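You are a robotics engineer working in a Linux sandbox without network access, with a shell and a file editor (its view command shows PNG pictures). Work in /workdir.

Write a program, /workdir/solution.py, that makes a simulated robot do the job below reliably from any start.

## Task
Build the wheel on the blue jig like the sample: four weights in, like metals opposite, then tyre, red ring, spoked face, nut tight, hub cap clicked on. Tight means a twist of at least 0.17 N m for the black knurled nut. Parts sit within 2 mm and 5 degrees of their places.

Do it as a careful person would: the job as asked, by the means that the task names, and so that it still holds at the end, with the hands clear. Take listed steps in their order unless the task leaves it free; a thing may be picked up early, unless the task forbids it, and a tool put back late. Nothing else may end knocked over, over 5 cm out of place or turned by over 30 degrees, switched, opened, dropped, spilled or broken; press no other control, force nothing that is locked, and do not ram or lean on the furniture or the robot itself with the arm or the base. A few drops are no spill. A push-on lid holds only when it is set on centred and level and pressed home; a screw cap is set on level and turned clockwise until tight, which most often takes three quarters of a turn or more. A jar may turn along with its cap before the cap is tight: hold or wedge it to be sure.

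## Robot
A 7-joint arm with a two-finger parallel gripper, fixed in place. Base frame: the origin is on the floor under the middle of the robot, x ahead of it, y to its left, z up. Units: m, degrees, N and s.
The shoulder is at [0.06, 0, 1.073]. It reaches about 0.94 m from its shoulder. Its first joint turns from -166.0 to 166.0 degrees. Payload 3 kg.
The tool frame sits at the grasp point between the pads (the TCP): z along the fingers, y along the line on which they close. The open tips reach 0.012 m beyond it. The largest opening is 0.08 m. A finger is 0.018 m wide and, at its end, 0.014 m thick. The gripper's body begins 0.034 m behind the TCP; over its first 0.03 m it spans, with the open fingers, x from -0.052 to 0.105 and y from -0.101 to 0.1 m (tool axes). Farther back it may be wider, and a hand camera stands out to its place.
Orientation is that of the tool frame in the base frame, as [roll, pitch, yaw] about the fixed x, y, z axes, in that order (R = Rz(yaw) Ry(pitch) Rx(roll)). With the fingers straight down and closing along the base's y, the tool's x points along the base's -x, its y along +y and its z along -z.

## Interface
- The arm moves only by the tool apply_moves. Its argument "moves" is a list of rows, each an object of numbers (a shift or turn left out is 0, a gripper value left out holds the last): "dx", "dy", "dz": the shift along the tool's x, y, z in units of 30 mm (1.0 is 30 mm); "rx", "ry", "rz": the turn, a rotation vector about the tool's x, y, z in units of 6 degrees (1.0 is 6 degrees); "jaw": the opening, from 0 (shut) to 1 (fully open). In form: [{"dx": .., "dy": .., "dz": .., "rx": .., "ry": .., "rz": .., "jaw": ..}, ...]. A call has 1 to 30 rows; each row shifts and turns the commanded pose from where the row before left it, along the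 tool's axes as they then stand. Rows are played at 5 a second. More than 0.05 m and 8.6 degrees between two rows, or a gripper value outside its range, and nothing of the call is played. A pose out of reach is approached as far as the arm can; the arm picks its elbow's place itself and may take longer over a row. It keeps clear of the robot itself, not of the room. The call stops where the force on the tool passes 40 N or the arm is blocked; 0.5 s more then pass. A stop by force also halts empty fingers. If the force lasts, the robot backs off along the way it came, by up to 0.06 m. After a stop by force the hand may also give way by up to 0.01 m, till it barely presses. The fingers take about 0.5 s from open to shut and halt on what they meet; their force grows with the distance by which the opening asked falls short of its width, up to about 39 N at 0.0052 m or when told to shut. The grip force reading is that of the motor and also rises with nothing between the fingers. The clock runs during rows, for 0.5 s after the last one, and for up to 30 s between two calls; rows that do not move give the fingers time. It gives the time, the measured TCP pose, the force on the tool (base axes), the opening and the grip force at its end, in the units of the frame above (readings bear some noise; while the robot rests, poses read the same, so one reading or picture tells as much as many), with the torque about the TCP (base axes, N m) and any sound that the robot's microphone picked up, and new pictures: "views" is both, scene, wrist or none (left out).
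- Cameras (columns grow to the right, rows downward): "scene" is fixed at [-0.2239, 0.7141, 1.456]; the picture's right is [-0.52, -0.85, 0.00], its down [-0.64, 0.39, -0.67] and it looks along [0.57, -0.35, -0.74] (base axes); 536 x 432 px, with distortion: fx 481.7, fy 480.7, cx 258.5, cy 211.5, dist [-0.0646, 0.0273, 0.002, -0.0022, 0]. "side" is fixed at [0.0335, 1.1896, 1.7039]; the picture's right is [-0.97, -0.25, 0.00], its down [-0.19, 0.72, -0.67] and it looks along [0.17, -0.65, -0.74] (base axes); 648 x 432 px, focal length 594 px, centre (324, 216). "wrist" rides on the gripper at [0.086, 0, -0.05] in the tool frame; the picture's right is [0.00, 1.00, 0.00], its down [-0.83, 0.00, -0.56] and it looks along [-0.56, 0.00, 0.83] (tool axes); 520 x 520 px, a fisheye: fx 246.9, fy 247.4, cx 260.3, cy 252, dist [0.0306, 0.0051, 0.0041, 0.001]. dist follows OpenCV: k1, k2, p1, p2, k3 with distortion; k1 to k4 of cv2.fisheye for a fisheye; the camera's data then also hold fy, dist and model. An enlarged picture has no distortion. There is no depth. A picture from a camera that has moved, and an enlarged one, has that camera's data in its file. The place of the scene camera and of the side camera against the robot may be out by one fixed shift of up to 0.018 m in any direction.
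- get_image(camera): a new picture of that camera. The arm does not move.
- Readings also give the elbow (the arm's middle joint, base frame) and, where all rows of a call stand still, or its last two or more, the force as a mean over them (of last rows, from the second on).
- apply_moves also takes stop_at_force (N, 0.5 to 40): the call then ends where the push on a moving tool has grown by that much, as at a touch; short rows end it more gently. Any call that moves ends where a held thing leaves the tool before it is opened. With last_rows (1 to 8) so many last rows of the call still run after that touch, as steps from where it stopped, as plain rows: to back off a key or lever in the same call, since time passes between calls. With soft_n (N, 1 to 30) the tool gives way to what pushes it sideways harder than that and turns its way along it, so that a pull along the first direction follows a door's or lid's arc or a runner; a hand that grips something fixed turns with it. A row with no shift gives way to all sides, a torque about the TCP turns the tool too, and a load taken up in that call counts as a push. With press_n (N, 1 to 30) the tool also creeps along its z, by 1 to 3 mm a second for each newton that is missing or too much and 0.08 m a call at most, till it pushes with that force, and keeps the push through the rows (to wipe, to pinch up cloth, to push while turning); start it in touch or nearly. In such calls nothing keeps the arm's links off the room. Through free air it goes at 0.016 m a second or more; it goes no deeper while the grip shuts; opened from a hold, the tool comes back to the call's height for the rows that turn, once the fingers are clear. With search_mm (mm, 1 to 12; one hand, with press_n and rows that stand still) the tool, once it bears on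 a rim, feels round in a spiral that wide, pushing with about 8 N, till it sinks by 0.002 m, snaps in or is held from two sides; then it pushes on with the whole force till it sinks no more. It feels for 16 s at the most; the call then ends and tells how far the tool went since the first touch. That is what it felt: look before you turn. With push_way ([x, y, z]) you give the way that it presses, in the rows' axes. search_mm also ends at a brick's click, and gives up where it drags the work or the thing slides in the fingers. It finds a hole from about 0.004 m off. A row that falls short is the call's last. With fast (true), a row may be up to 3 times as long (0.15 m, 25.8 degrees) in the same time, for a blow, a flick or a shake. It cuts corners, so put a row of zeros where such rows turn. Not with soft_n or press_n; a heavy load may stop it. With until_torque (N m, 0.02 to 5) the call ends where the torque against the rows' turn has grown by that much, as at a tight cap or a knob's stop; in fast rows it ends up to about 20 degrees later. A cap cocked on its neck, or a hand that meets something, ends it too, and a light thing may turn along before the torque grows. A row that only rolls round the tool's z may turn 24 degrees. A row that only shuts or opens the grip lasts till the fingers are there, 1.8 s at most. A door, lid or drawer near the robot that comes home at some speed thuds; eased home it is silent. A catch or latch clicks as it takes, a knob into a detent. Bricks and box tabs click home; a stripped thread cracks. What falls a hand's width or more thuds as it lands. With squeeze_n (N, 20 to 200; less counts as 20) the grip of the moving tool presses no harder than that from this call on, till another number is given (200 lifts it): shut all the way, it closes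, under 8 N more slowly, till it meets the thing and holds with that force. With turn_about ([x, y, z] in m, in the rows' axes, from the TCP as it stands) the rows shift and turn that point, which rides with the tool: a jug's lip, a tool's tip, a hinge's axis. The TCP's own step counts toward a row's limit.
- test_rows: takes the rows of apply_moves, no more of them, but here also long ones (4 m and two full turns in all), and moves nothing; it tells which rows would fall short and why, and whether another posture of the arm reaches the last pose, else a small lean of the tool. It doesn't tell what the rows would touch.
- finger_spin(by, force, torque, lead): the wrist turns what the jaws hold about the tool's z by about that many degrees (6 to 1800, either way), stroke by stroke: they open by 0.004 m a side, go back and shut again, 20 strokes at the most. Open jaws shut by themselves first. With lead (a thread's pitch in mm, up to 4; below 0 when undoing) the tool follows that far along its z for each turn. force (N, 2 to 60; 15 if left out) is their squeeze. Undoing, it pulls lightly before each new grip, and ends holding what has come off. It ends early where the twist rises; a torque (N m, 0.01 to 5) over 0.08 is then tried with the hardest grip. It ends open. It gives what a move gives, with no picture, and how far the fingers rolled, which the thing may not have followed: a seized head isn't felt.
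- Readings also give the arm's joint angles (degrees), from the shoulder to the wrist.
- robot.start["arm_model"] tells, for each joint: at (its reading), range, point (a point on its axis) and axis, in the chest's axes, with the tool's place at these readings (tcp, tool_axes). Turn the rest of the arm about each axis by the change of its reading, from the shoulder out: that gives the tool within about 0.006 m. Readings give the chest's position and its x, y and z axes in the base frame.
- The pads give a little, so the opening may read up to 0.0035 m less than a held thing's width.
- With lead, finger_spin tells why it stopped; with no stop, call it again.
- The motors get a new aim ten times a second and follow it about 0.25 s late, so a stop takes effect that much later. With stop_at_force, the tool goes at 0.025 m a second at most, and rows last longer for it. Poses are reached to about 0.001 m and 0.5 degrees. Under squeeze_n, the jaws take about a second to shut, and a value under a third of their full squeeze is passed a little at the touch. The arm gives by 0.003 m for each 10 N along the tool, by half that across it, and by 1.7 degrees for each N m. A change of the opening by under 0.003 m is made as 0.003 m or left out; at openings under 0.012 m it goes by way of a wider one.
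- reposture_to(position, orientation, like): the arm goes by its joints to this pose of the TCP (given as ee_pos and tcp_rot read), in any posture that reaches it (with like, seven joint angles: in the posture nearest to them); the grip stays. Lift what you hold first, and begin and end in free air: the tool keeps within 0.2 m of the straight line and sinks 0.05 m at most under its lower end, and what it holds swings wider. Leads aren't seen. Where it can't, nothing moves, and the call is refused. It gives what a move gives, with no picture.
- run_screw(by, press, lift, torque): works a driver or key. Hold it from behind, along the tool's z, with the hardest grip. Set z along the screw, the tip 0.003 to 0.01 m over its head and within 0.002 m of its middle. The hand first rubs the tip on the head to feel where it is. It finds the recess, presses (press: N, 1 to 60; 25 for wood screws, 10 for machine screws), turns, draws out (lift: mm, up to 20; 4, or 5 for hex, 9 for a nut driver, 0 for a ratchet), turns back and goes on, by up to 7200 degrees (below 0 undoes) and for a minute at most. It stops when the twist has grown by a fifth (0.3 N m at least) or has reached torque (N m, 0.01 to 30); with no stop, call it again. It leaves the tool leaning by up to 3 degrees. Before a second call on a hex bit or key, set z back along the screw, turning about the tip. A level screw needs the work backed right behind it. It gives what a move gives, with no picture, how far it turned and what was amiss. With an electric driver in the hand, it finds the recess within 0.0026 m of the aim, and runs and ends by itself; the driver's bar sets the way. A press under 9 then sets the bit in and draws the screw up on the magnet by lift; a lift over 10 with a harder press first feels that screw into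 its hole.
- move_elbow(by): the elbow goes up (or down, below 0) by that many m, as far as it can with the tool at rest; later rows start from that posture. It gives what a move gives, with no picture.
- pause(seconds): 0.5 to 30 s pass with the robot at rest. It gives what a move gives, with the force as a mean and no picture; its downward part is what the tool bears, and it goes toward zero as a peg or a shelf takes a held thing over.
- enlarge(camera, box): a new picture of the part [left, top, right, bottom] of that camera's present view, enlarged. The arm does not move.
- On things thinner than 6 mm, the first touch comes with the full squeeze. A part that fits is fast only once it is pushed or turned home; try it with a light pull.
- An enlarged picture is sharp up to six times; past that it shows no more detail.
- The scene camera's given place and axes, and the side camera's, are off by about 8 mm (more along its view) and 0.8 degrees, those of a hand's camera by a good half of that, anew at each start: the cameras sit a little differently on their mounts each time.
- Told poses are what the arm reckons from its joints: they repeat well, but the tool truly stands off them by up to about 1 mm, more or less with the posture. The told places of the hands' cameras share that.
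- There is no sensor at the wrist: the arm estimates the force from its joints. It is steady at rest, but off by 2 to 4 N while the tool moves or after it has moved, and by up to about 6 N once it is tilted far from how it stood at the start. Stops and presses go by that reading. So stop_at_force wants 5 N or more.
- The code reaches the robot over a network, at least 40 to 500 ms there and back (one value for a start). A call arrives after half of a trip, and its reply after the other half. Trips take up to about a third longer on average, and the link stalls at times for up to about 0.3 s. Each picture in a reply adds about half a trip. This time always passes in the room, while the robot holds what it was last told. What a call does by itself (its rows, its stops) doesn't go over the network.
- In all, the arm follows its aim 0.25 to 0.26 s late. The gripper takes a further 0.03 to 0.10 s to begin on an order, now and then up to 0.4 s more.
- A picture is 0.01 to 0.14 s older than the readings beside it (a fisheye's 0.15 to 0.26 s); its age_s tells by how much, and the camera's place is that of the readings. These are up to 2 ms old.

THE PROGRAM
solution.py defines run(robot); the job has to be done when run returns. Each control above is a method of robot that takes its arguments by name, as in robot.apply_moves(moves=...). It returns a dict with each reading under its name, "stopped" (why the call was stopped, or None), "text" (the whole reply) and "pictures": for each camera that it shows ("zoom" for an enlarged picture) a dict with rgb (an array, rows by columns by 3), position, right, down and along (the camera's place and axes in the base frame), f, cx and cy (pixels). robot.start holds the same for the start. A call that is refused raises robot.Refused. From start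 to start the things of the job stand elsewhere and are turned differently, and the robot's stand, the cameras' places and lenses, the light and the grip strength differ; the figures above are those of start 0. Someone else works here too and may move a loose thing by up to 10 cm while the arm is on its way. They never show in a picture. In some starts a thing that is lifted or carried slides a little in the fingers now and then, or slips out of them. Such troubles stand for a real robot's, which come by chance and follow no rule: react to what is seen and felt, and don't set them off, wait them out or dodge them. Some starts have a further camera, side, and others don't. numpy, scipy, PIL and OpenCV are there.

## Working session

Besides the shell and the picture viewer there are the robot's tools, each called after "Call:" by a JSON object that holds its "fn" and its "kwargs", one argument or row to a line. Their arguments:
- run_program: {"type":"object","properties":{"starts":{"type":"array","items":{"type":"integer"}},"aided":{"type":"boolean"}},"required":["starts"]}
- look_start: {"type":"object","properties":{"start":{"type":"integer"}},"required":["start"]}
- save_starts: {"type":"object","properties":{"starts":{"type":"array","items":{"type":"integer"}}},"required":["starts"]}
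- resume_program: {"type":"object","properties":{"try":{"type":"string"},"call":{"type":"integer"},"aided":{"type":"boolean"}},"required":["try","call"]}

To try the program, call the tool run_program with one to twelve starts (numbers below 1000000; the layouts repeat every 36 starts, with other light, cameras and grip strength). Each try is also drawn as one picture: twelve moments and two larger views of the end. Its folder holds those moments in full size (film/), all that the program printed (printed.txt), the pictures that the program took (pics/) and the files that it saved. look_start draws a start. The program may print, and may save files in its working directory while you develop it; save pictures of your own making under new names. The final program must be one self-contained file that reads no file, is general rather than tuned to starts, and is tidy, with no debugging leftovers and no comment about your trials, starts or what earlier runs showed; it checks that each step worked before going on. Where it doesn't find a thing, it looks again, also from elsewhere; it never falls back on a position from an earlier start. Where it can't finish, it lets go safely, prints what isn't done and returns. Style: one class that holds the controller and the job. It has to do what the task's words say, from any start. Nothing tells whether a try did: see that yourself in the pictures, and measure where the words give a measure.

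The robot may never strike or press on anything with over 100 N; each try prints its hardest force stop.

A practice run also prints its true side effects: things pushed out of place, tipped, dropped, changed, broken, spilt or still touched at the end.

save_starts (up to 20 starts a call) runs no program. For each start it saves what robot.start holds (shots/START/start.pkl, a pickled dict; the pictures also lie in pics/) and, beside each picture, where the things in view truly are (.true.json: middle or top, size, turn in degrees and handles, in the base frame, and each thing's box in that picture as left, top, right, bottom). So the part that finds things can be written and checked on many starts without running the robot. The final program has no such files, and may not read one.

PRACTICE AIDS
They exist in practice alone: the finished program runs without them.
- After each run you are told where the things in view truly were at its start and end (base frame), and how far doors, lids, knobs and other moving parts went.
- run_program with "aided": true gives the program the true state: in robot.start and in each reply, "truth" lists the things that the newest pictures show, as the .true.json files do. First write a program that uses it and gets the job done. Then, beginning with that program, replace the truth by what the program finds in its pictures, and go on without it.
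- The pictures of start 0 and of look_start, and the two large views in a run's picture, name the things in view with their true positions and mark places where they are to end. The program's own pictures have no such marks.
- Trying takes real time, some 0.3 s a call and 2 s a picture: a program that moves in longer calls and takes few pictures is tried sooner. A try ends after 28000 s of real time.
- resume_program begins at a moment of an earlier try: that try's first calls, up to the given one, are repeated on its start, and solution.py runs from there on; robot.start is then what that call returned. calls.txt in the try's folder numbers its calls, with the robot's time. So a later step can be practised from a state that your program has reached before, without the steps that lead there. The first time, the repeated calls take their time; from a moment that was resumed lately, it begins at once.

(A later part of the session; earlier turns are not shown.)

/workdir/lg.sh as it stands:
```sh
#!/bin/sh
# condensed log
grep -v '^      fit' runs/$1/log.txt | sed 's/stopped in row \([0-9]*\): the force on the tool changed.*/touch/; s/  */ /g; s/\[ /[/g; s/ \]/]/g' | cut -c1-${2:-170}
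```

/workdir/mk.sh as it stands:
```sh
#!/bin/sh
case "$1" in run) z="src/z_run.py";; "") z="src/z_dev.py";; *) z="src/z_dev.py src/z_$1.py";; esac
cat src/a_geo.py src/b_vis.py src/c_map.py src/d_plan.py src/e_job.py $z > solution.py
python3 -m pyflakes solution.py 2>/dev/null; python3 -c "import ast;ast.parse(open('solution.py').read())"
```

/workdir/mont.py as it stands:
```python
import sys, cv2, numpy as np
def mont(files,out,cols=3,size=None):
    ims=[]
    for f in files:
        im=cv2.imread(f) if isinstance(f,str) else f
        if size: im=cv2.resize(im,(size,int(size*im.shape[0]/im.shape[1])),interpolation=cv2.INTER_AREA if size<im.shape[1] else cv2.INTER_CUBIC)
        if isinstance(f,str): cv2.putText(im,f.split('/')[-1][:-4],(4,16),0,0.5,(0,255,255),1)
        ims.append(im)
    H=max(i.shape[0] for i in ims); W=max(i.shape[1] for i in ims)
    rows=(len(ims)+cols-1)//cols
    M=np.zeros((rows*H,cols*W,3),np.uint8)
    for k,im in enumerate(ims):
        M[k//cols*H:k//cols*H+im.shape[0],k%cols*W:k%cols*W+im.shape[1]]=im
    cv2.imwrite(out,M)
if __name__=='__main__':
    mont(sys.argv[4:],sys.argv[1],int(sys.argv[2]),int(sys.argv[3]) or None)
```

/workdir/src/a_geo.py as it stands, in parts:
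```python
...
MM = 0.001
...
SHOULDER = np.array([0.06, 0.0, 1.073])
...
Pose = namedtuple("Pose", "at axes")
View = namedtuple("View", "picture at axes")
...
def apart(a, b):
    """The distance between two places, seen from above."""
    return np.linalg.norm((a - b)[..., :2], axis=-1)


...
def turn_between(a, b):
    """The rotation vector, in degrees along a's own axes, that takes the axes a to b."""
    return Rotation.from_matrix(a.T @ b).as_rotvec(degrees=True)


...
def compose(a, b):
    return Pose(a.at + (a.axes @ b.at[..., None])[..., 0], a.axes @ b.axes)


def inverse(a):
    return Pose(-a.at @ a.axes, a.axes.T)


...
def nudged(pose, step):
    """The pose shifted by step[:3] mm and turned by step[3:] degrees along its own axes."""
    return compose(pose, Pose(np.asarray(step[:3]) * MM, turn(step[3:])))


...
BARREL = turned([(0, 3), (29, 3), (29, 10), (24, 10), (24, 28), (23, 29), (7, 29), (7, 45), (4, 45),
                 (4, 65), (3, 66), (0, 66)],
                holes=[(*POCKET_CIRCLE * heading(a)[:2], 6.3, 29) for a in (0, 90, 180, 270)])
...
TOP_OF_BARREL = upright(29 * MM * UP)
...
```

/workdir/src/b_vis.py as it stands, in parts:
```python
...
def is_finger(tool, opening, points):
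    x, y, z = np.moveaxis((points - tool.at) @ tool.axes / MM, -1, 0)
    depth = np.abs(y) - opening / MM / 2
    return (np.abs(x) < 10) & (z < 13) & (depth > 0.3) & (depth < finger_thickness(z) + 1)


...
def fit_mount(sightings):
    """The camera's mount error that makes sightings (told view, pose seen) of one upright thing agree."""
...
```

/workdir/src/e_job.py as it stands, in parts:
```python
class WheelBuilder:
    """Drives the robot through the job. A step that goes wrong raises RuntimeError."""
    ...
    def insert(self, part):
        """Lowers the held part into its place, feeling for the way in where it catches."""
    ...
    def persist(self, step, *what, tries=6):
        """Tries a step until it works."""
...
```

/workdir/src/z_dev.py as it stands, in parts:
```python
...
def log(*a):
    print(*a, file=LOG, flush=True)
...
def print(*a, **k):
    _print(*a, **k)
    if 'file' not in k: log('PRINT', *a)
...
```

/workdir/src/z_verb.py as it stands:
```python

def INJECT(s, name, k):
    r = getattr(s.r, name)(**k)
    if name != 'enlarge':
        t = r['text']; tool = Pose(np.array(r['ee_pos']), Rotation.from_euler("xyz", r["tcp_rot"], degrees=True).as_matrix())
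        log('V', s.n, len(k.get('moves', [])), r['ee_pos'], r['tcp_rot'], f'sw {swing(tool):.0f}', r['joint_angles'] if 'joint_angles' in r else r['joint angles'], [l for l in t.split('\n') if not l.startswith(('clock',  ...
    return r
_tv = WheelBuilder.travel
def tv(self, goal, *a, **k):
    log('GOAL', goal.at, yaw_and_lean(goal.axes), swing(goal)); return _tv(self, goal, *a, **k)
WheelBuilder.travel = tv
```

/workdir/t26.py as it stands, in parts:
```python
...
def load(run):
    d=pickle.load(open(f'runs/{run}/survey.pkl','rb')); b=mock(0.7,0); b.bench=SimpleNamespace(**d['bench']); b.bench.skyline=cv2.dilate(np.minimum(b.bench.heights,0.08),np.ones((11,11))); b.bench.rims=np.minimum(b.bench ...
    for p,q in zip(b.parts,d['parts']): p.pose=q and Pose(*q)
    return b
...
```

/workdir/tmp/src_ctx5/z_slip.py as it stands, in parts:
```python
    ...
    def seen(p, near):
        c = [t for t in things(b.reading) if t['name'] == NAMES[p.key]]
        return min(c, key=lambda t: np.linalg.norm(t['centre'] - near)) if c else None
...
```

```bash
cd /workdir && cat > off.py <<'EOF'
import glob, pickle, sys
exec(''.join(open('src/'+f+'.py').read() for f in ('a_geo','b_vis','c_map','d_plan','e_job')))
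from mont import mont
np.set_printoptions(precision=1, suppress=True, linewidth=200)
def loadf(f):
    d=pickle.load(open(f,'rb')); pic=dict(d['pic'],rgb=cv2.imdecode(d['pic']['rgb'],1)); v=View(pic,*d['cam'])
    tool=Pose(*d['tool']); return d,v,(lambda p: is_finger(tool,d['opening'],p))
def sightings(run):
    out=[]
    for i in range(5):
        try: d,v,scr=loadf(f'runs/{run}/f{i:03d}.pkl')
        except FileNotFoundError: break
        if d['q']>0.5 and abs(d['group'][0][0]-BARREL.height)<1e-6: out.append((v,Pose(*d['pose'])))
    return out
def errs_of(run):
    errs=[]
    for l in open(f'runs/{run}/log.txt'):
        if l.startswith('FOUND') and 'err' in l:
            e=np.array([float(x) for x in l.split('err [')[1].split(']')[0].split()])
            if np.abs(e).max()<5: errs.append(e)
    return np.array(errs)
EOF
cat > t45.py <<'EOF'
exec(open('off.py').read())
for r in sorted(glob.glob('runs/03[2-8]_*')):
    run=r[5:]; s=sightings(run)
    if len(s)<4: continue
    m,w,res=fit_mount(s); e=errs_of(run)
    print(run,len(s),m,'res %.1f'%res,'r %.2f'%apart(w.at,SHOULDER),'err',np.median(e,0) if len(e) else '')
EOF
python3 t45.py
```

```text
034_start121 5 [-6.2 -1.7  2.9  0.2 -0.2  0.1] res 0.9 r 0.63 err [ 0.5 -0.2  0.2]
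034_start123 5 [-0.6  1.7  4.9 -0.3 -0.2  0.2] res 1.0 r 0.77 err [ 0.5  0.1 -0.3]
034_start144 5 [ 1.   0.5  4.2  0.6  0.  -0. ] res 0.9 r 0.70 err [ 0.1 -0.7 -0.2]
034_start145 5 [-3.1 -6.2  9.1 -0.3 -0.2 -0.2] res 0.9 r 0.80 err [0.4 0.8 0.1]
034_start146 5 [ 2.9  0.9  0.5  0.2 -0.1 -0. ] res 1.2 r 0.64 err [-1.5 -0.7  0.1]
034_start147 5 [ 1.3  1.9  1.7 -0.2 -0.1  0.5] res 1.1 r 0.77 err [ 0.3  0.4 -0.5]
034_start148 5 [ 3.6  0.8 -0.2 -0.2  0.5  0.1] res 1.0 r 0.71 err [0.1 0.7 0. ]
034_start151 5 [ 1.1  4.7  5.1  0.   0.3 -0.1] res 0.9 r 0.80 err [-0.2  0.8  0.4]
035_start125 5 [ 3.2 -1.  -3.7 -0.3 -0.2 -0.3] res 0.8 r 0.79 err [-0.1  0.8  0.2]
035_start127 5 [-6.7  2.1  3.5 -0.4 -0.1  0.5] res 0.6 r 0.80 err [-1.  -0.3 -0.1]
035_start128 5 [ 5.2 -1.5  2.6  0.3 -0.1 -0.3] res 1.7 r 0.79 err [ 0.6 -0.6  0. ]
035_start129 5 [ 1.8 -0.7 -2.   0.1 -0.3  0.1] res 0.9 r 0.79 err [-0.7  0.3  0.2]
035_start131 5 [-2.5  4.1  0.4  0.1  0.2  0.3] res 0.8 r 0.77 err [ 0.9  0.4 -0.2]
035_start133 4 [ 5.6  0.1 13.5 -0.  -0.   0.4] res 1.2 r 0.73 err [-0.9 -0.4 -0.2]
038_start129 5 [ 1.8 -0.7 -2.   0.1 -0.3  0. ] res 1.2 r 0.79 err [-0.7  0.8  0. ]
038_start137 4 [ 0.3 -3.9 16.6  0.4 -0.   0.5] res 0.8 r 0.73 err [-0.3 -1.6  0.5]
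038_start138 5 [ 5.3 -1.8 -2.4 -0.1  0.1 -0.1] res 1.3 r 0.68 err [-0.1 -1.5 -0.9]
038_start140 5 [ 0.4 -2.2  2.7 -0.5 -0.   0.3] res 0.9 r 0.76 err [ 0.3 -0.9 -0.3]
038_start142 5 [1.7 3.2 5.  0.2 0.  0.3] res 0.9 r 0.79 err [-0.1 -1.   0.2]
038_start143 5 [ 5.5  0.1  4.6  0.1 -0.2 -0.2] res 6.9 r 0.68 err [ 2.8 -1.4  2.2]
```

```bash
cd /workdir && cat > t46.py <<'EOF'
exec(open('off.py').read())
def resid(s):
    m,w,res=fit_mount(s); print('mount',m,'wheel',w.at/MM,res)
    for view,pose in s:
        camera=Pose(view.at,view.axes); seen=compose(nudged(camera,m),compose(inverse(camera),pose))
        print('  ',(compose(seen,TOP_OF_BARREL).at-compose(w,TOP_OF_BARREL).at)/MM,np.round(turn_between(w.axes,seen.axes),2), view.at/MM)
s=sightings('038_start143'); resid(s)
for i in range(5): print('without',i); resid(s[:i]+s[i+1:])
EOF
python3 t46.py; python3 - <<'EOF'
import sys; sys.path.insert(0,'/workdir')
import cv2
from mont import mont
mont([cv2.imread(f'/workdir/runs/038_start143/f{i:03d}.jpg') for i in range(6)],'/workdir/tmp/m.png',3,430)
EOF
head -40 runs/038_start143/calls.txt; ls runs/038_start143 | grep -v '^f[0-9]'
```

```text
mount [ 5.5  0.1  4.6  0.1 -0.2 -0.2] wheel [719.6 158.8 766.3] 6.870752765504863
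   [ 0.4 -2.1  0.2] [-0.  -0.2 -0.1] [711.1 162.5 961. ]
   [-0.3  0.1 -0.3] [ 0.  -0.3 -0. ] [780.8 175.8 937.8]
   [ 0.3  0.5 -0.1] [-0.  -0.4  0. ] [740.9  80.6 925.3]
   [-0.  -0.   0.3] [-0.1 -0.6  0.1] [642.2 137.7 925.3]
   [-0.2  0.   0. ] [ 0.1 -0.6 -0. ] [ 575.8  119.8 1009.1]
without 0
mount [ 5.7  0.1  4.8  0.2 -0.2 -0.2] wheel [719.4 158.9 766. ] 3.5756962804039527
   [ 0.  -0.2 -0.2] [ 0.  -0.4 -0. ] [780.8 175.8 937.8]
   [ 0.3  0.2 -0. ] [-0.1 -0.4  0. ] [740.9  80.6 925.3]
   [-0.   0.   0.3] [-0.  -0.5  0. ] [642.2 137.7 925.3]
   [-0.3 -0.  -0. ] [ 0.2 -0.5 -0. ] [ 575.8  119.8 1009.1]
without 1
mount [ 4.9  0.2  5.1  0.2 -0.2 -0.2] wheel [719.9 158.1 765.9] 4.9736291745881385
   [-0.  -0.7  0.1] [-0.  -0.3 -0.1] [711.1 162.5 961. ]
   [ 0.5  1.5 -0.1] [-0.1 -0.5  0. ] [740.9  80.6 925.3]
   [-0.1  0.   0.2] [-0.1 -0.5  0. ] [642.2 137.7 925.3]
   [-0.3 -0.  -0.1] [ 0.1 -0.5 -0. ] [ 575.8  119.8 1009.1]
without 2
mount [ 4.9  0.2  4.6  0.1 -0.2 -0.4] wheel [719.5 158.2 766.3] 3.999644244118417
   [ 0.4 -0.9  0.2] [-0.1 -0.2 -0.1] [711.1 162.5 961. ]
   [-0.4  1.2 -0.3] [ 0.1 -0.4  0. ] [780.8 175.8 937.8]
   [ 0.1 -0.   0.3] [-0.1 -0.5  0.1] [642.2 137.7 925.3]
   [-0.1  0.  -0. ] [ 0.  -0.5 -0. ] [ 575.8  119.8 1009.1]
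without 3
mount [ 5.3 -0.1  4.5  0.  -0.1 -0.2] wheel [719.6 158.8 766.3] 6.884384602293774
   [ 0.3 -2.1  0.2] [-0.  -0.1 -0.1] [711.1 162.5 961. ]
   [-0.4  0.1 -0.2] [ 0.1 -0.2  0. ] [780.8 175.8 937.8]
   [ 0.2  0.4 -0. ] [ 0.1 -0.5  0.1] [740.9  80.6 925.3]
   [-0.2 -0.   0.1] [ 0.1 -0.7  0. ] [ 575.8  119.8 1009.1]
without 4
mount [ 5.4 -0.   4.5  0.1 -0.1 -0. ] wheel [719.6 158.8 766.3] 6.859728586320336
   [ 0.4 -2.1  0.2] [-0.  -0.2 -0.1] [711.1 162.5 961. ]
   [-0.3  0.1 -0.3] [-0.  -0.2 -0. ] [780.8 175.8 937.8]
   [ 0.2  0.4 -0.1] [ 0.1 -0.4  0.1] [740.9  80.6 925.3]
   [-0.2 -0.   0.3] [ 0.  -0.7  0.1] [642.2 137.7 925.3]
1 1.0 s apply_moves
2 5.7 s apply_moves
3 7.9 s apply_moves
4 10.1 s apply_moves
5 12.4 s apply_moves
6 14.5 s apply_moves
7 16.7 s apply_moves
8 18.8 s apply_moves
9 20.9 s apply_moves
10 23.0 s apply_moves
11 25.2 s apply_moves
12 27.3 s apply_moves
13 29.4 s apply_moves
14 31.3 s apply_moves
15 33.5 s apply_moves
16 35.7 s apply_moves
17 39.2 s apply_moves
18 39.6 s enlarge
19 47.0 s apply_moves
20 47.4 s enlarge
21 50.9 s apply_moves
22 51.4 s enlarge
23 54.8 s apply_moves
24 55.3 s enlarge
25 57.9 s apply_moves
26 58.4 s enlarge
27 70.9 s apply_moves
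28 71.4 s enlarge
29 73.6 s apply_moves
30 74.1 s enlarge
31 76.4 s apply_moves
32 77.0 s enlarge
33 79.3 s apply_moves
34 79.8 s enlarge
35 82.5 s apply_moves
36 82.9 s enlarge
37 85.2 s apply_moves
38 85.7 s enlarge
39 88.5 s apply_moves
40 88.9 s enlarge
calls.txt
film
film.png
log.txt
pics
printed.txt
solution.py
survey.pkl
```

View /workdir/tmp/m.png

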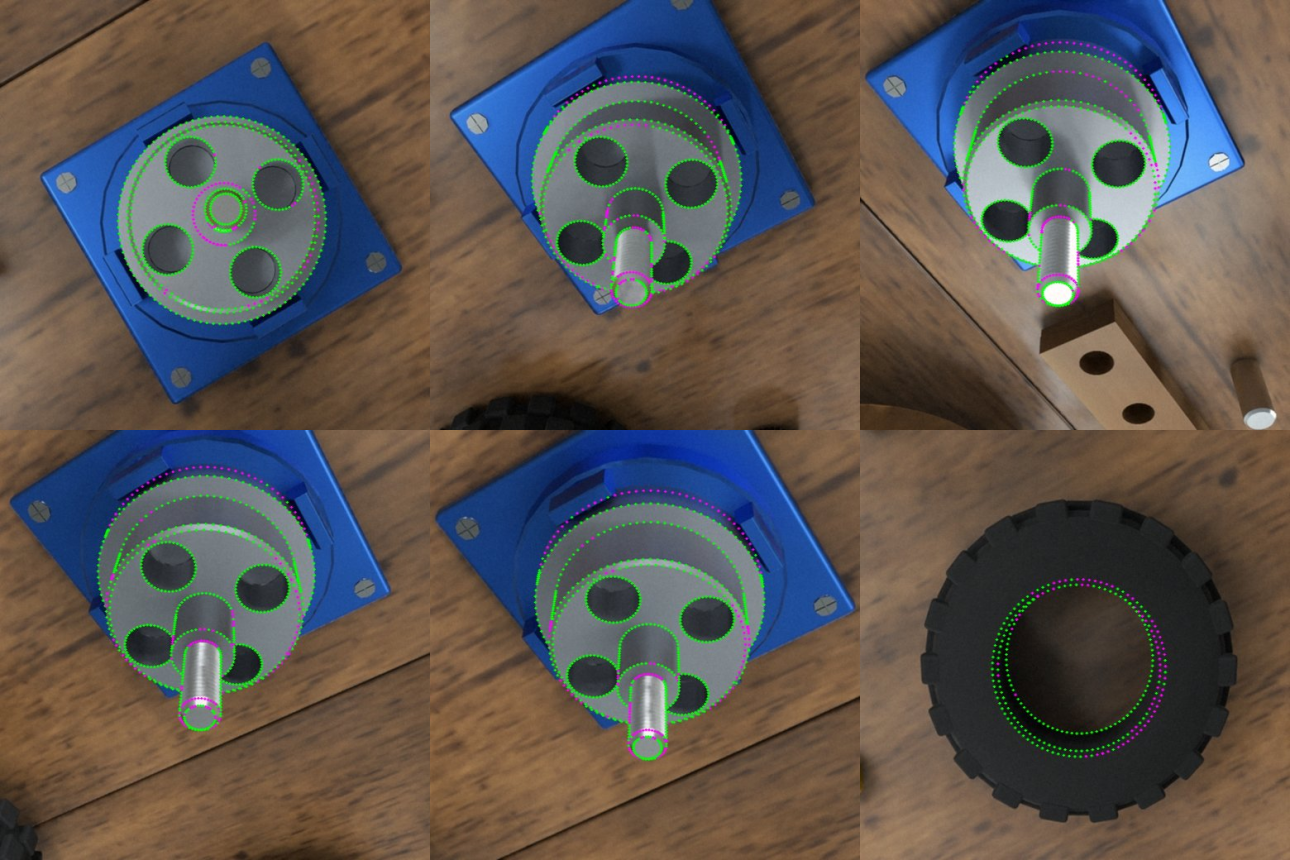

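```bash
cd /workdir && cat src/z_verb.py > src/z_vs.py && cat >> src/z_vs.py <<'EOF'
def only(self):
    try: self.persist(self.survey, tries=2)
    except RuntimeError as e: print(e)
WheelBuilder.build = only
EOF
sh mk.sh vs; python3 - <<'EOF'
import pickle,numpy as np
np.set_printoptions(precision=0,suppress=True,linewidth=200)
for i in range(36):
    s=pickle.load(open(f'/workdir/shots/{i}/start.pkl','rb'))
    k='joint_angles' if 'joint_angles' in s else 'joint angles'
    print(i,np.array(s[k]),np.array(s['ee_pos'])*1000,np.array(s['tcp_rot']))
print(s.keys()); print(s['arm_model'])
EOF
```

```text
0 [ 53. -18.   0. 135.   0.  64.  53.] [ 328.  358. 1096.] [-180.    0. -180.]
1 [ 83. -21.  24. 144.  10.  55. 100.] [ -70.  405. 1036.] [ 180.    0. -180.]
2 [ 55. -21.  47. 140.  18.  56.  89.] [ -42.  437. 1030.] [180.   0. 180.]
3 [ 75. -21.  30. 143.  13.  56.  97.] [ -64.  411. 1035.] [180.   0. 180.]
4 [ 49. -20.  44. 131.  16.  65.  84.] [   8.  466. 1093.] [-180.   -0.  180.]
5 [ 94.  -9.  20. 123.   3.  65. 112.] [-154.  460. 1104.] [-180.    0. -180.]
6 [ 45. -20.   0. 141.   0.  59.  45.] [ 364.  306. 1064.] [-180.    0. -180.]
7 [ 57. -25.  39. 141.  18.  60.  84.] [  -3.  426. 1056.] [-180.    0.  180.]
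8 [ 60. -19.  33. 135.  11.  61.  86.] [  19.  455. 1074.] [-180.    0.  180.]
9 [ 31. -18.   0. 146.   0.  52.  31.] [ 422.  216. 1023.] [-180.    0.  180.]
10 [ 59.  -8.   1. 127.   0.  61.  60.] [ 311.  431. 1077.] [-180.    0. -180.]
11 [ 51. -26.  46. 138.  21.  63.  84.] [ -23.  434. 1068.] [-180.    0. -180.]
12 [ 82.  -2.  12. 130.   1.  52.  93.] [  28.  513. 1016.] [ 180.    0. -180.]
13 [ 53. -16.   1. 134.   0.  62.  54.] [ 326.  372. 1087.] [180.  -0. 180.]
14 [ 60. -32.  37. 144.  21.  63.  83.] [  -7.  396. 1066.] [-180.   -0.  180.]
15 [ 44. -18.   0. 141.   0.  57.  44.] [ 376.  304. 1051.] [-180.    0. -180.]
16 [ 76. -33.   1. 145.   0.  69.  77.] [ 141.  362. 1112.] [-180.    0. -180.]
17 [ 70.  -6.  40. 132.   5.  53. 107.] [-115.  468. 1020.] [-180.    0. -180.]
18 [ 23. -12.   0. 128.   0.  64.  23.] [ 504.  192. 1095.] [-180.    0.  180.]
19 [ 86.   0.  -0. 123.   0.  56.  86.] [ 103.  537. 1039.] [180.  -0. 180.]
20 [ 66.  -8.   0. 124.   0.  64.  66.] [ 263.  463. 1095.] [ 180.    0. -180.]
21 [ 29. -18.   2. 142.   1.  56.  30.] [ 432.  220. 1044.] [180.   0. 180.]
22 [ 68.  -7.   0. 136.   0.  51.  68.] [ 237.  448. 1014.] [-180.    0. -180.]
23 [ 83. -17.  25. 129.   8.  67. 104.] [-105.  438. 1115.] [ 180.    0. -180.]
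24 [ 55.  -3.   0. 124.   0.  59.  56.] [ 356.  432. 1060.] [-180.    0. -180.]
25 [ 54.   0.   0. 128.   0.  52.  54.] [ 366.  424. 1008.] [-180.   -0.  180.]
26 [ 50. -21.  45. 136.  17.  61.  84.] [  -5.  453. 1064.] [-180.   -0. -180.]
27 [ 33. -35.   0. 146.   0.  69.  33.] [ 364.  198. 1109.] [-180.    0. -180.]
28 [ 59. -21.  32. 141.  13.  58.  83.] [  37.  436. 1048.] [180.  -0. 180.]
29 [ 55.  -8.   1. 137.   0.  52.  56.] [ 327.  395. 1018.] [180.   0. 180.]
30 [ 52. -18.   0. 135.   0.  64.  53.] [ 329.  356. 1094.] [-180.    0.  180.]
31 [ 67. -16.  21. 141.   7.  54.  83.] [  72.  445. 1031.] [-180.    0. -180.]
32 [ 74. -22.  31. 145.  13.  54.  96.] [ -56.  406. 1028.] [-180.    0. -180.]
33 [ 55.  -3.   0. 125.   0.  59.  55.] [ 358.  430. 1056.] [-180.   -0. -180.]
34 [ 44. -18.   2. 139.   1.  59.  46.] [ 367.  318. 1068.] [180.   0. 180.]
35 [ 61. -19.  -4. 133.  -2.  65.  57.] [ 309.  374. 1107.] [-180.    0. -180.]
dict_keys(['stopped', 'text', 'clock', 'ee_pos', 'tcp_rot', 'ft_force', 'torque', 'grip_width', 'grip_force', 'joint angles', 'elbow', 'chest position', 'chest axes', 'pictures', 'arm_model'])
{'at': [61.01, -18.66, -4.29, 133.23, -1.6, 65.37, 57.43], 'range': [[-164.0, 164.0], [-99.0, 99.0], [-164.0, 164.0], [6.0, 174.0], [-164.0, 164.0], [-33.0, 179.0], [-209.0, 119.0]], 'point': [[0.06, 0.0, 0.0], [0.06, 0.0, 0.0], [0.011, -0.0885, 0.2994], [0.0542, -0.0233, 0.3257], [0.2616, 0.2992, 0.2408], [0.2616, 0.2992, 0.2408], [0.3089, 0.3735, 0.1338]], 'axis': [[0.0, 0.0, 1.0], [-0.8747, 0.4846, 0.0], [-0.1551, -0.2799, 0.9474], [-0.8379, 0.5453, 0.024], [0.4875, 0.7674, -0.4164], [-0.8444, 0.5357, -0.0015], [0.0014, -0.0005, -1.0]], 'slides': [False, False, False, False, False, False, False], 'tcp': [0.3091, 0.3735, 0.0338], 'tool_axes': [[-1.0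, -0.0032, -0.0014], [-0.0032, 1.0, -0.0005], [0.0014, -0.0005, -1.0]]}
```

Call:
{"fn": "run_program", "kwargs": {
  "starts": [143,130],
  "aided": true
}}

```text
start 143: the program ran to its end; ended at 129 s after 67 calls; force stops 0; side effects: none; picture: runs/039_start143/film.png
truly, at the start (base frame, m): brass wheel weight middle [0.604, 0.37, 0.763], turned -11.0 degrees; brass wheel weight middle [0.576, 0.274, 0.763], turned -47.0 degrees; steel wheel weight middle [0.62, 0.249, 0.763], turned 116.0 degrees; steel wheel weight middle [0.516, 0.317, 0.763], turned 82.0 degrees; knobbly crawler tyre middle [0.57, 0.164, 0.768], turned -32.0 degrees; red bead ring middle [0.4, 0.307, 0.754], turned 86.0 degrees; spoked wheel face middle [0.507, 0.41, 0.754], turned -134.0 degrees; black knurled nut middle [0.612, 0.079, 0.757], turned 67.0 degrees; yellow hub cap middle [0.505, 0.232, 0.755], turned 32.0 degrees; brake knob middle [0.383, 0.7, 0.909], turned to -0.0 degrees (shut -120.0, open 120.0); steering rate knob middle [0.378, 0.721, 0.919], turned to -0.0 degrees (shut -120.0, open 120.0); throttle rate knob middle [0.397, 0.726, 0.919], turned to -0.0 degrees (shut -120.0, open 120.0); steering trim knob middle [0.373, 0.744, 0.929], turned to -0.0 degrees (shut -120.0, open 120.0); throttle trim knob middle [0.391, 0.748, 0.929], turned to -0.0 degrees (shut -120.0, open 120.0); fresh cell middle [0.56, 0.501, 0.759], turned -45.0 degrees; fresh cell middle [0.573, 0.488, 0.759], turned -45.0 degrees
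truly, at the end (base frame, m): brass wheel weight middle [0.604, 0.37, 0.763], turned -11.0 degrees; brass wheel weight middle [0.576, 0.274, 0.763], turned -47.0 degrees; steel wheel weight middle [0.62, 0.249, 0.763], turned 116.0 degrees; steel wheel weight middle [0.516, 0.317, 0.763], turned 82.0 degrees; knobbly crawler tyre middle [0.57, 0.164, 0.768], turned -32.0 degrees; red bead ring middle [0.4, 0.307, 0.754], turned 86.0 degrees; spoked wheel face middle [0.507, 0.41, 0.754], turned -134.0 degrees; black knurled nut middle [0.612, 0.079, 0.757], turned 67.0 degrees; yellow hub cap middle [0.505, 0.232, 0.755], turned 32.0 degrees; grey rim barrel middle [0.718, 0.159, 0.799], turned -45.0 degrees; wooden weight block middle [0.647, 0.284, 0.756], turned -45.0 degrees; sample sign middle [0.803, 0.011, 0.763], turned -45.0 degrees; finished sample wheel middle [0.87, 0.078, 0.788], turned -45.0 degrees; steel parts dish middle [0.753, 0.357, 0.771], turned -45.0 degrees; parts scale tare button middle [0.947, 0.162, 0.769], slid to -0.0 (shut 0.0, open 0.002); parts scale middle [0.969, 0.262, 0.759], turned -45.0 degrees
truly, parts that move: brake knob turns from -120 (shut) to 120 (open) degrees: -0 at the start, -0 to -0 on the way, -0 at the end; steering rate knob turns from -120 (shut) to 120 (open) degrees: -0 at the start, -0 to -0 on the way, -0 at the end; throttle rate knob turns from -120 (shut) to 120 (open) degrees: -0 at the start, -0 to -0 on the way, -0 at the end; steering trim knob turns from -120 (shut) to 120 (open) degrees: -0 at the start, -0 to -0 on the way, -0 at the end; throttle trim knob turns from -120 (shut) to 120 (open) degrees: -0 at the start, -0 to -0 on the way, -0 at the end; top amber parts case right latch turns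 from 0 (shut) to 90 (open) degrees: -0 at the start, -0 to -0 on the way, -0 at the end; middle amber parts case right latch turns from 0 (shut) to 90 (open) degrees: -0 at the start, -0 to -0 on the way, -0 at the end; parts scale tare button slides from 0 (shut) to 2 (open) mm: -0 at the start, -0 to -0 on the way, -0 at the end

start 130: the program ran to its end; ended at 11 s after 6 calls; force stops 0; side effects: none; picture: runs/039_start130/film.png
truly, at the start (base frame, m): brass wheel weight middle [0.225, 0.712, 0.763], turned 81.0 degrees; brass wheel weight middle [0.138, 0.668, 0.763], turned -169.0 degrees; steel wheel weight middle [0.15, 0.59, 0.763], turned 118.0 degrees; steel wheel weight middle [0.078, 0.629, 0.763], turned 110.0 degrees; knobbly crawler tyre middle [0.243, 0.6, 0.768], turned 11.0 degrees; red bead ring middle [0.098, 0.744, 0.754], turned 112.0 degrees; spoked wheel face middle [0.008, 0.695, 0.754], turned -94.0 degrees; black knurled nut middle [0.453, 0.584, 0.757], turned 42.0 degrees; yellow hub cap middle [0.375, 0.595, 0.755], turned 13.0 degrees
truly, at the end (base frame, m): brass wheel weight middle [0.225, 0.712, 0.763], turned 81.0 degrees; brass wheel weight middle [0.138, 0.668, 0.763], turned -169.0 degrees; steel wheel weight middle [0.15, 0.59, 0.763], turned 118.0 degrees; steel wheel weight middle [0.078, 0.629, 0.763], turned 110.0 degrees; knobbly crawler tyre middle [0.243, 0.6, 0.768], turned 11.0 degrees; red bead ring middle [0.098, 0.744, 0.754], turned 112.0 degrees; spoked wheel face middle [0.008, 0.695, 0.754], turned -94.0 degrees; black knurled nut middle [0.453, 0.584, 0.757], turned 42.0 degrees; yellow hub cap middle [0.375, 0.595, 0.755], turned 13.0 degrees; brake knob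 middle [-0.224, 0.866, 0.909], turned to -0.0 degrees (shut -120.0, open 120.0); fresh cell middle [0.041, 0.85, 0.759], turned 0.0 degrees; fresh cell middle [0.06, 0.85, 0.759], turned 0.0 degrees; steering rate knob middle [-0.243, 0.878, 0.919], turned to -0.0 degrees (shut -120.0, open 120.0); cell tray middle [0.07, 0.85, 0.759], turned 0.0 degrees; fresh cell middle [0.079, 0.85, 0.759], turned 0.0 degrees; throttle rate knob middle [-0.233, 0.894, 0.919], turned to -0.0 degrees (shut -120.0, open 120.0)
truly, parts that move: brake knob turns from -120 (shut) to 120 (open) degrees: -0 at the start, -0 to -0 on the way, -0 at the end; steering rate knob turns from -120 (shut) to 120 (open) degrees: -0 at the start, -0 to -0 on the way, -0 at the end; throttle rate knob turns from -120 (shut) to 120 (open) degrees: -0 at the start, -0 to -0 on the way, -0 at the end
Trying again: the arm didn't get where it was sent
the arm didn't get where it was sent
```

```bash
cd /workdir && grep '^V' runs/039_start143/log.txt | cut -c1-190 | sed 's/, / /g'; grep -v '^      ' runs/039_start130/log.txt | cut -c1-330
```

```text
V 1 1 [0.3587 0.4296 1.0376] [179.6 -0.2 179.6] sw 124 [55.0 -2.2 0.0 126.4 0.5 55.5 55.2] []
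V 2 18 [0.4072 0.3168 0.9897] [179.9 -15.0 42.4] sw 360 [60.3 -12.6 -18.8 150.3 -8.6 27.0 -173.8] []
V 3 4 [0.5254 0.4246 0.9899] [180.0 -15.1 42.3] sw 360 [60.6 13.5 -18.6 119.1 7.5 33.2 -185.0] []
V 4 5 [0.6436 0.5315 0.9894] [179.9 -15.1 42.5] sw 360 [54.1 41.9 -16.4 74.7 13.9 50.0 -186.9] []
V 5 5 [0.7619 0.3623 0.9891] [-179.9 -14.7 27.2] sw 360 [42.1 43.1 -21.1 73.7 18.2 51.5 -188.7] []
V 6 4 [0.6196 0.2894 0.9899] [-179.9 -15.1 27.2] sw 360 [50.2 14.0 -23.3 119.1 9.8 33.3 -186.6] []
V 7 5 [0.4773 0.2162 0.9903] [180.0 -14.9 27.3] sw 360 [52.6 -13.4 -26.4 150.1 -12.1 27.5 -171.2] []
V 8 4 [0.5194 0.0998 0.9905] [-179.9 -15.3 12.3] sw 360 [43.0 -14.1 -32.3 150.2 -15.3 27.2 -169.2] []
V 9 4 [0.6758 0.1354 0.9884] [179.9 -14.7 12.6] sw 360 [44.4 15.6 -32.8 118.5 14.4 34.3 -189.9] []
V 10 4 [0.832 0.1688 0.9911] [-179.9 -15.1 12.2] sw 360 [29.4 43.5 -24.4 73.9 21.0 51.5 -190.0] []
V 11 5 [0.8487 -0.0375 0.9902] [-180.0 -15.1 -2.5] sw 360 [16.8 44.3 -28.0 73.9 24.2 51.9 -191.8] []
V 12 4 [0.6894 -0.0282 0.9897] [-179.9 -15.0 -2.7] sw 360 [31.2 15.6 -34.6 118.7 15.4 34.0 -190.3] []
V 13 5 [0.5299 -0.0217 0.9906] [179.9 -15.1 -2.6] sw 360 [31.2 -14.5 -35.5 149.9 -17.3 27.9 -167.6] []
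V 14 4 [0.507 -0.1423 0.9909] [-180.0 -15.0 -17.6] sw 360 [21.5 -15.9 -41.1 149.9 -20.8 28.6 -165.2] []
V 15 5 [0.6607 -0.1909 0.9884] [179.9 -15.0 -18.0] sw 360 [23.5 17.6 -42.3 118.5 19.8 34.7 -192.9] []
V 16 4 [0.813 -0.24 0.99] [180.0 -14.9 -17.5] sw 360 [-0.3 43.7 -24.8 73.7 21.3 51.7 -190.4] []
V 17 9 [0.6686 0.1523 0.8699] [179.7 -34.9 14.1] sw 360 [14.0 27.3 1.2 130.9 5.6 -13.2 -185.0] []
V 19 5 [0.7057 0.1593 0.8737] [-179.7 -10.0 13.9] sw 360 [16.3 30.7 -2.6 109.3 3.0 30.1 -182.2] []
V 21 9 [0.7195 0.1641 0.8753] [179.8 -0.1 -75.9] sw 270 [31.9 38.1 -20.9 95.8 16.8 49.3 -100.0] []
V 23 9 [0.725 0.1576 0.8748] [179.8 0.4 -166.9] sw 180 [43.0 43.0 -35.5 94.4 30.3 52.1 -17.2] []
V 25 5 [0.6607 0.1397 0.9593] [180.0 -0.2 -166.9] sw 180 [54.2 25.6 -44.9 109.7 22.2 53.8 -14.4] []
V 27 14 [0.5316 0.1556 1.0136] [179.8 -15.1 18.2] sw 360 [57.5 -13.2 -39.9 144.0 -16.0 32.0 -168.5] []
V 29 4 [0.5322 0.1547 0.8861] [-179.9 0.2 18.2] sw 360 [59.7 12.4 -40.4 137.6 14.6 33.9 -190.5] []
V 31 5 [0.3712 0.2839 0.9854] [179.8 -15.2 42.4] sw 360 [67.2 -22.3 -27.9 158.6 -21.5 27.6 -164.7] []
V 33 4 [0.3713 0.284 0.8578] [-179.8 0.0 42.4] sw 360 [77.6 4.6 -34.0 152.4 6.7 23.9 -184.9] []
V 35 6 [0.4774 0.3862 0.986] [179.6 -14.9 42.6] sw 360 [75.1 4.7 -32.2 132.0 4.1 29.2 -182.5] []
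V 37 4 [0.4764 0.3839 0.8577] [-179.7 -1.3 43.1] sw 360 [71.5 24.5 -28.3 124.3 20.8 34.3 -194.8] []
V 39 7 [0.5729 0.0755 0.991] [-179.9 -15.2 8.1] sw 360 [59.8 -6.9 -52.1 141.5 -11.1 28.0 -171.8] []
V 41 4 [0.5732 0.0769 0.8633] [179.7 0.1 8.6] sw 360 [52.2 20.8 -41.9 132.8 24.5 34.0 -197.1] []
V 43 5 [0.4712 0.2163 0.9893] [-179.8 -14.8 27.6] sw 360 [65.3 -16.2 -39.6 150.6 -20.3 28.4 -165.5] []
V 45 4 [0.4712 0.2164 0.8603] [179.9 -0.3 28.0] sw 360 [71.2 11.9 -41.1 144.1 16.9 27.6 -192.3] []
V 47 4 [0.5418 0.2565 1.0029] [179.9 -15.0 28.1] sw 360 [72.5 -1.7 -44.5 135.8 -2.4 30.5 -178.3] []
V 49 4 [0.5404 0.2574 0.876] [-179.8 0.1 28.2] sw 360 [66.8 21.6 -38.1 127.6 22.2 37.4 -195.5] []
V 51 4 [0.5705 0.3502 1.0041] [179.8 -14.9 34.3] sw 360 [74.3 13.2 -40.7 120.5 14.1 35.2 -189.3] []
V 53 4 [0.558 0.3418 0.8679] [-179.8 -9.0 34.6] sw 360 [66.5 27.6 -31.2 121.2 29.0 28.6 -200.1] []
V 55 4 [0.5836 0.235 1.0032] [179.8 -15.1 24.1] sw 360 [70.9 4.5 -46.7 130.3 5.7 31.7 -183.9] []
V 57 4 [0.5792 0.2335 0.8744] [-179.9 -1.8 24.1] sw 360 [63.2 25.4 -38.7 123.6 26.3 37.2 -197.9] []
V 59 4 [0.4839 0.2967 1.0035] [179.8 -15.3 35.0] sw 360 [78.5 -8.0 -43.9 141.1 -11.2 29.8 -171.9] []
V 61 4 [0.4824 0.2969 0.8761] [-179.8 0.3 35.2] sw 360 [75.2 17.2 -39.0 133.5 19.5 34.8 -194.0] []
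V 63 9 [0.7246 0.139 0.9015] [179.9 0.1 -76.6] sw 272 [53.6 48.0 -52.3 93.8 42.7 60.2 -115.4] []
V 65 0 [0.7246 0.1394 0.9015] [-179.9 0.0 -76.6] sw 272 [33.3 36.3 -25.2 95.9 18.7 51.9 -102.6] ['out of reach approached as far as the arm can: row 1']
V 66 8 [0.6724 0.1474 0.8854] [-179.8 -30.0 13.6] sw 360 [11.4 24.2 1.1 129.2 -6.4 -3.4 -174.9] []
V 1 1 [-0.179, 0.3693, 1.1115] [-179.8, -0.1, -180.0] sw 57 [56.8, -39.5, 55.2, 132.1, 32.7, 75.8, 95.7] []
GOAL [0.  0.5 1. ] (np.float64(93.95818340510615), np.float64(15.000000000000002)) 360.0
V 2 0 [-0.1791, 0.3692, 1.1112] [-179.8, 0.0, -180.0] sw 57 [64.9, -33.4, 49.9, 132.8, 26.4, 72.3, 101.0] ['out of reach, approached as far as the arm can: row 1']
V 3 23 [-0.027, 0.4547, 1.019] [-179.8, -11.4, 29.2] sw 288 [10.5, -90.6, 71.0, 135.0, 72.2, 93.3, -155.9] ["out of reach, approached as far as the arm can: row 17 (row 17: the arm would meet the robot's body; short by 0.012 m and 13.0 degrees)"]
PRINT Trying again: the arm didn't get where it was sent
V 4 1 [-0.0272, 0.4546, 1.0231] [-179.8, -11.3, 29.1] sw 288 [10.3, -90.2, 70.5, 134.7, 71.6, 93.6, -155.8] []
GOAL [-0.1  0.6  0.9] (np.float64(10.858411654648403), np.float64(0.0)) 270.0
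V 5 0 [-0.0273, 0.4546, 1.023] [-179.9, -11.3, 29.1] sw 288 [10.3, -90.3, 70.5, 134.7, 71.6, 93.6, -155.8] ['out of reach, approached as far as the arm can: row 1']
V 6 4 [-0.0462, 0.5544, 0.976] [179.7, -4.4, 17.3] sw 276 [-5.3, -82.1, 80.7, 115.7, 75.8, 91.7, -139.6] ["out of reach, approached as far as the arm can: row 2 (row 2: the arm would meet the robot's body; short by 0.062 m and 8.0 degrees)"]
PRINT the arm didn't get where it was sent
mount [0. 0. 0. 0. 0. 0.] wheel None cpu 0.574338888
```

```bash
cd /workdir && sh lg.sh 038_start136 170 | tail -42; cat t42.py; sed -n 1,25p t21.py
```

```text
416s c220 > fit_part steel
416s c220 > search 
 sight steel 14 -> [225.4 680.8 756.] t90 0.6252
 sight steel 14 -> [225.9 680.7 756.] t90 0.6743
FOUND steel [-169.2 -23.4 -24.8] t90.0 f59 TRUE [-178.1 -29.1 -9.8] t90 err [0.7 -0.2 0.]
425s c226 > set_aside steel
 plan steel -> None
PRINT Trying again: the hand can't get at the steel weight
430s c228 > fit_part steel
430s c228 > search 
 sight steel 14 -> [225.3 680.8 756.] t90 0.6096
 sight steel 14 -> [226. 680.8 756.] t90 0.6791
FOUND steel [-169.2 -23.3 -24.8] t90.0 f63 TRUE [-178.1 -29.1 -9.8] t90 err [0.8 -0.1 0.]
440s c234 > set_aside steel
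 plan steel -> None
PRINT Trying again: the hand can't get at the steel weight
444s c236 > fit_part steel
444s c236 > search 
 sight steel 14 -> [225.4 680.9 756.] t90 0.6444
 sight steel 14 -> [226.1 680.8 756.] t90 0.7047
FOUND steel [-169.1 -23.3 -24.8] t90.0 f67 TRUE [-178.1 -29.1 -9.8] t90 err [0.9 -0.1 0.]
454s c242 > set_aside steel
 plan steel -> None
PRINT Trying again: the hand can't get at the steel weight
458s c244 > fit_part steel
458s c244 > search 
 sight steel 14 -> [225.3 680.8 756.] t90 0.6406
 sight steel 14 -> [226.4 680.8 756.] t90 0.6896
FOUND steel [-168.7 -23.3 -24.8] t90.0 f71 TRUE [-178.1 -29.1 -9.8] t90 err [1.2 -0.1 0.]
468s c250 > set_aside steel
 plan steel -> None
PRINT Trying again: the hand can't get at the steel weight
472s c252 > fit_part steel
472s c252 > search 
 sight steel 14 -> [225.5 680.8 756.] t90 0.6548
 sight steel 14 -> [226. 680.6 756.] t90 0.7051
FOUND steel [-169.1 -23.5 -24.8] t90.0 f75 TRUE [-178.1 -29.1 -9.8] t90 err [0.7 -0.4 0.]
482s c258 > set_aside steel
 plan steel -> None
PRINT Giving up: the hand can't get at the steel weight
PRINT Not done: steel weight, tyre, red ring, spoked face, nut, hub cap
mount [0.7 2.1 13.4 -0.6 0.2 0.1] wheel [395.1 720.1 765.8] cpu 62.837789681
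exec(open('t39.py').read().rsplit('\nif __name__',1)[0])
b=load('035_start129'); cap=b.parts[8]
mont([picture(b)],'tmp/m2.png',1,700)
S=np.array([0.56,0.77]); sample=np.array([(*S,0.047,0.796),(*S,0.029,0.8),(*S,0.025,0.804),(*S,0.012,0.814),(*S,0.010,0.826)])
def rep(a):
    body=a.at+BODY@a.axes.T
    print('   at',np.round(a.at/MM),'yaw',round(yaw_and_lean(a.axes)[0]),'sample gap',np.round(clearance(body[None],sample)/MM,1),'wheel gap',np.round(clearance(body[None],b.posts(cap))/MM,1),
      'sunk',[round(float((BENCH+map_values(b.bench,l,body)-body[:,2]).max()/MM)) for l in (b.bench.heights,b.bench.rims,b.bench.skyline)])
print('early'); rep(pl(b,cap))
p=b.plan(cap,b.bench_goals(cap,cap.pose.at)); print('aside',p.cost); rep(compose(p.start,p.grip.pose))
for part in b.parts[:8]: part.pose=compose(b.wheel,part.seat); b.stack.append((part.kind.shape,part.seat))
for i in range(4):
    a=pl(b,cap); rep(a); b.bumps.append(lifted(a,0.015))
import pickle,json,sys,time
def log(*a): pass
exec(''.join(open(f'src/{n}.py').read() for n in 'a_geo b_vis c_map d_plan e_job'.split()))
def mock(r,rel,ang=70):
    b=WheelBuilder(SimpleNamespace(start=pickle.load(open(f'shots/0/start.pkl','rb'))))
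    b.wheel=upright(polar(ang,r,FOOT),ang+rel)
    xs=np.arange(-1,1,MAP_CELL); grid=np.stack(np.meshgrid(xs,xs,[BENCH]),-1)[:,:,0]; z=np.zeros(grid.shape[:2],np.float32)
    b.bench=SimpleNamespace(grid=grid,heights=z,room=z+1,elbow_room=z+1,skyline=z,rims=z)
    return b
if __name__=='__main__':
  for r in (0.84,0.868):
   for rel in (0,15,30,45,-30,-15):
    b=mock(r,rel); print(r,rel)
    for tip,rl in ((16,16),(19,16),(19,21)):
        b.stack=b.stack[:1]; out=[]
        for part in b.parts[:4]:
            part.kind=part.kind._replace(tip=tip,release=rl); part.pose=upright(polar(60,0.62,BENCH)); p=b.plan(part,b.wheel_goals(part)); part.pose=None
            if p: g=compose(p.goal,p.grip); out.append(f'{p.cost:3.0f} lean {yaw_and_lean(g.axes)[1]:2.0f} x {p.grip.at[0]/MM:4.1f} sw {swing(g.at,yaw_and_lean(g.axes)[0]):3.0f}')
            else: out.append('NONE'.ljust(26))
            b.stack.append((WEIGHT,part.seat))
        print('  ',tip,rl,' | '.join(out))
```

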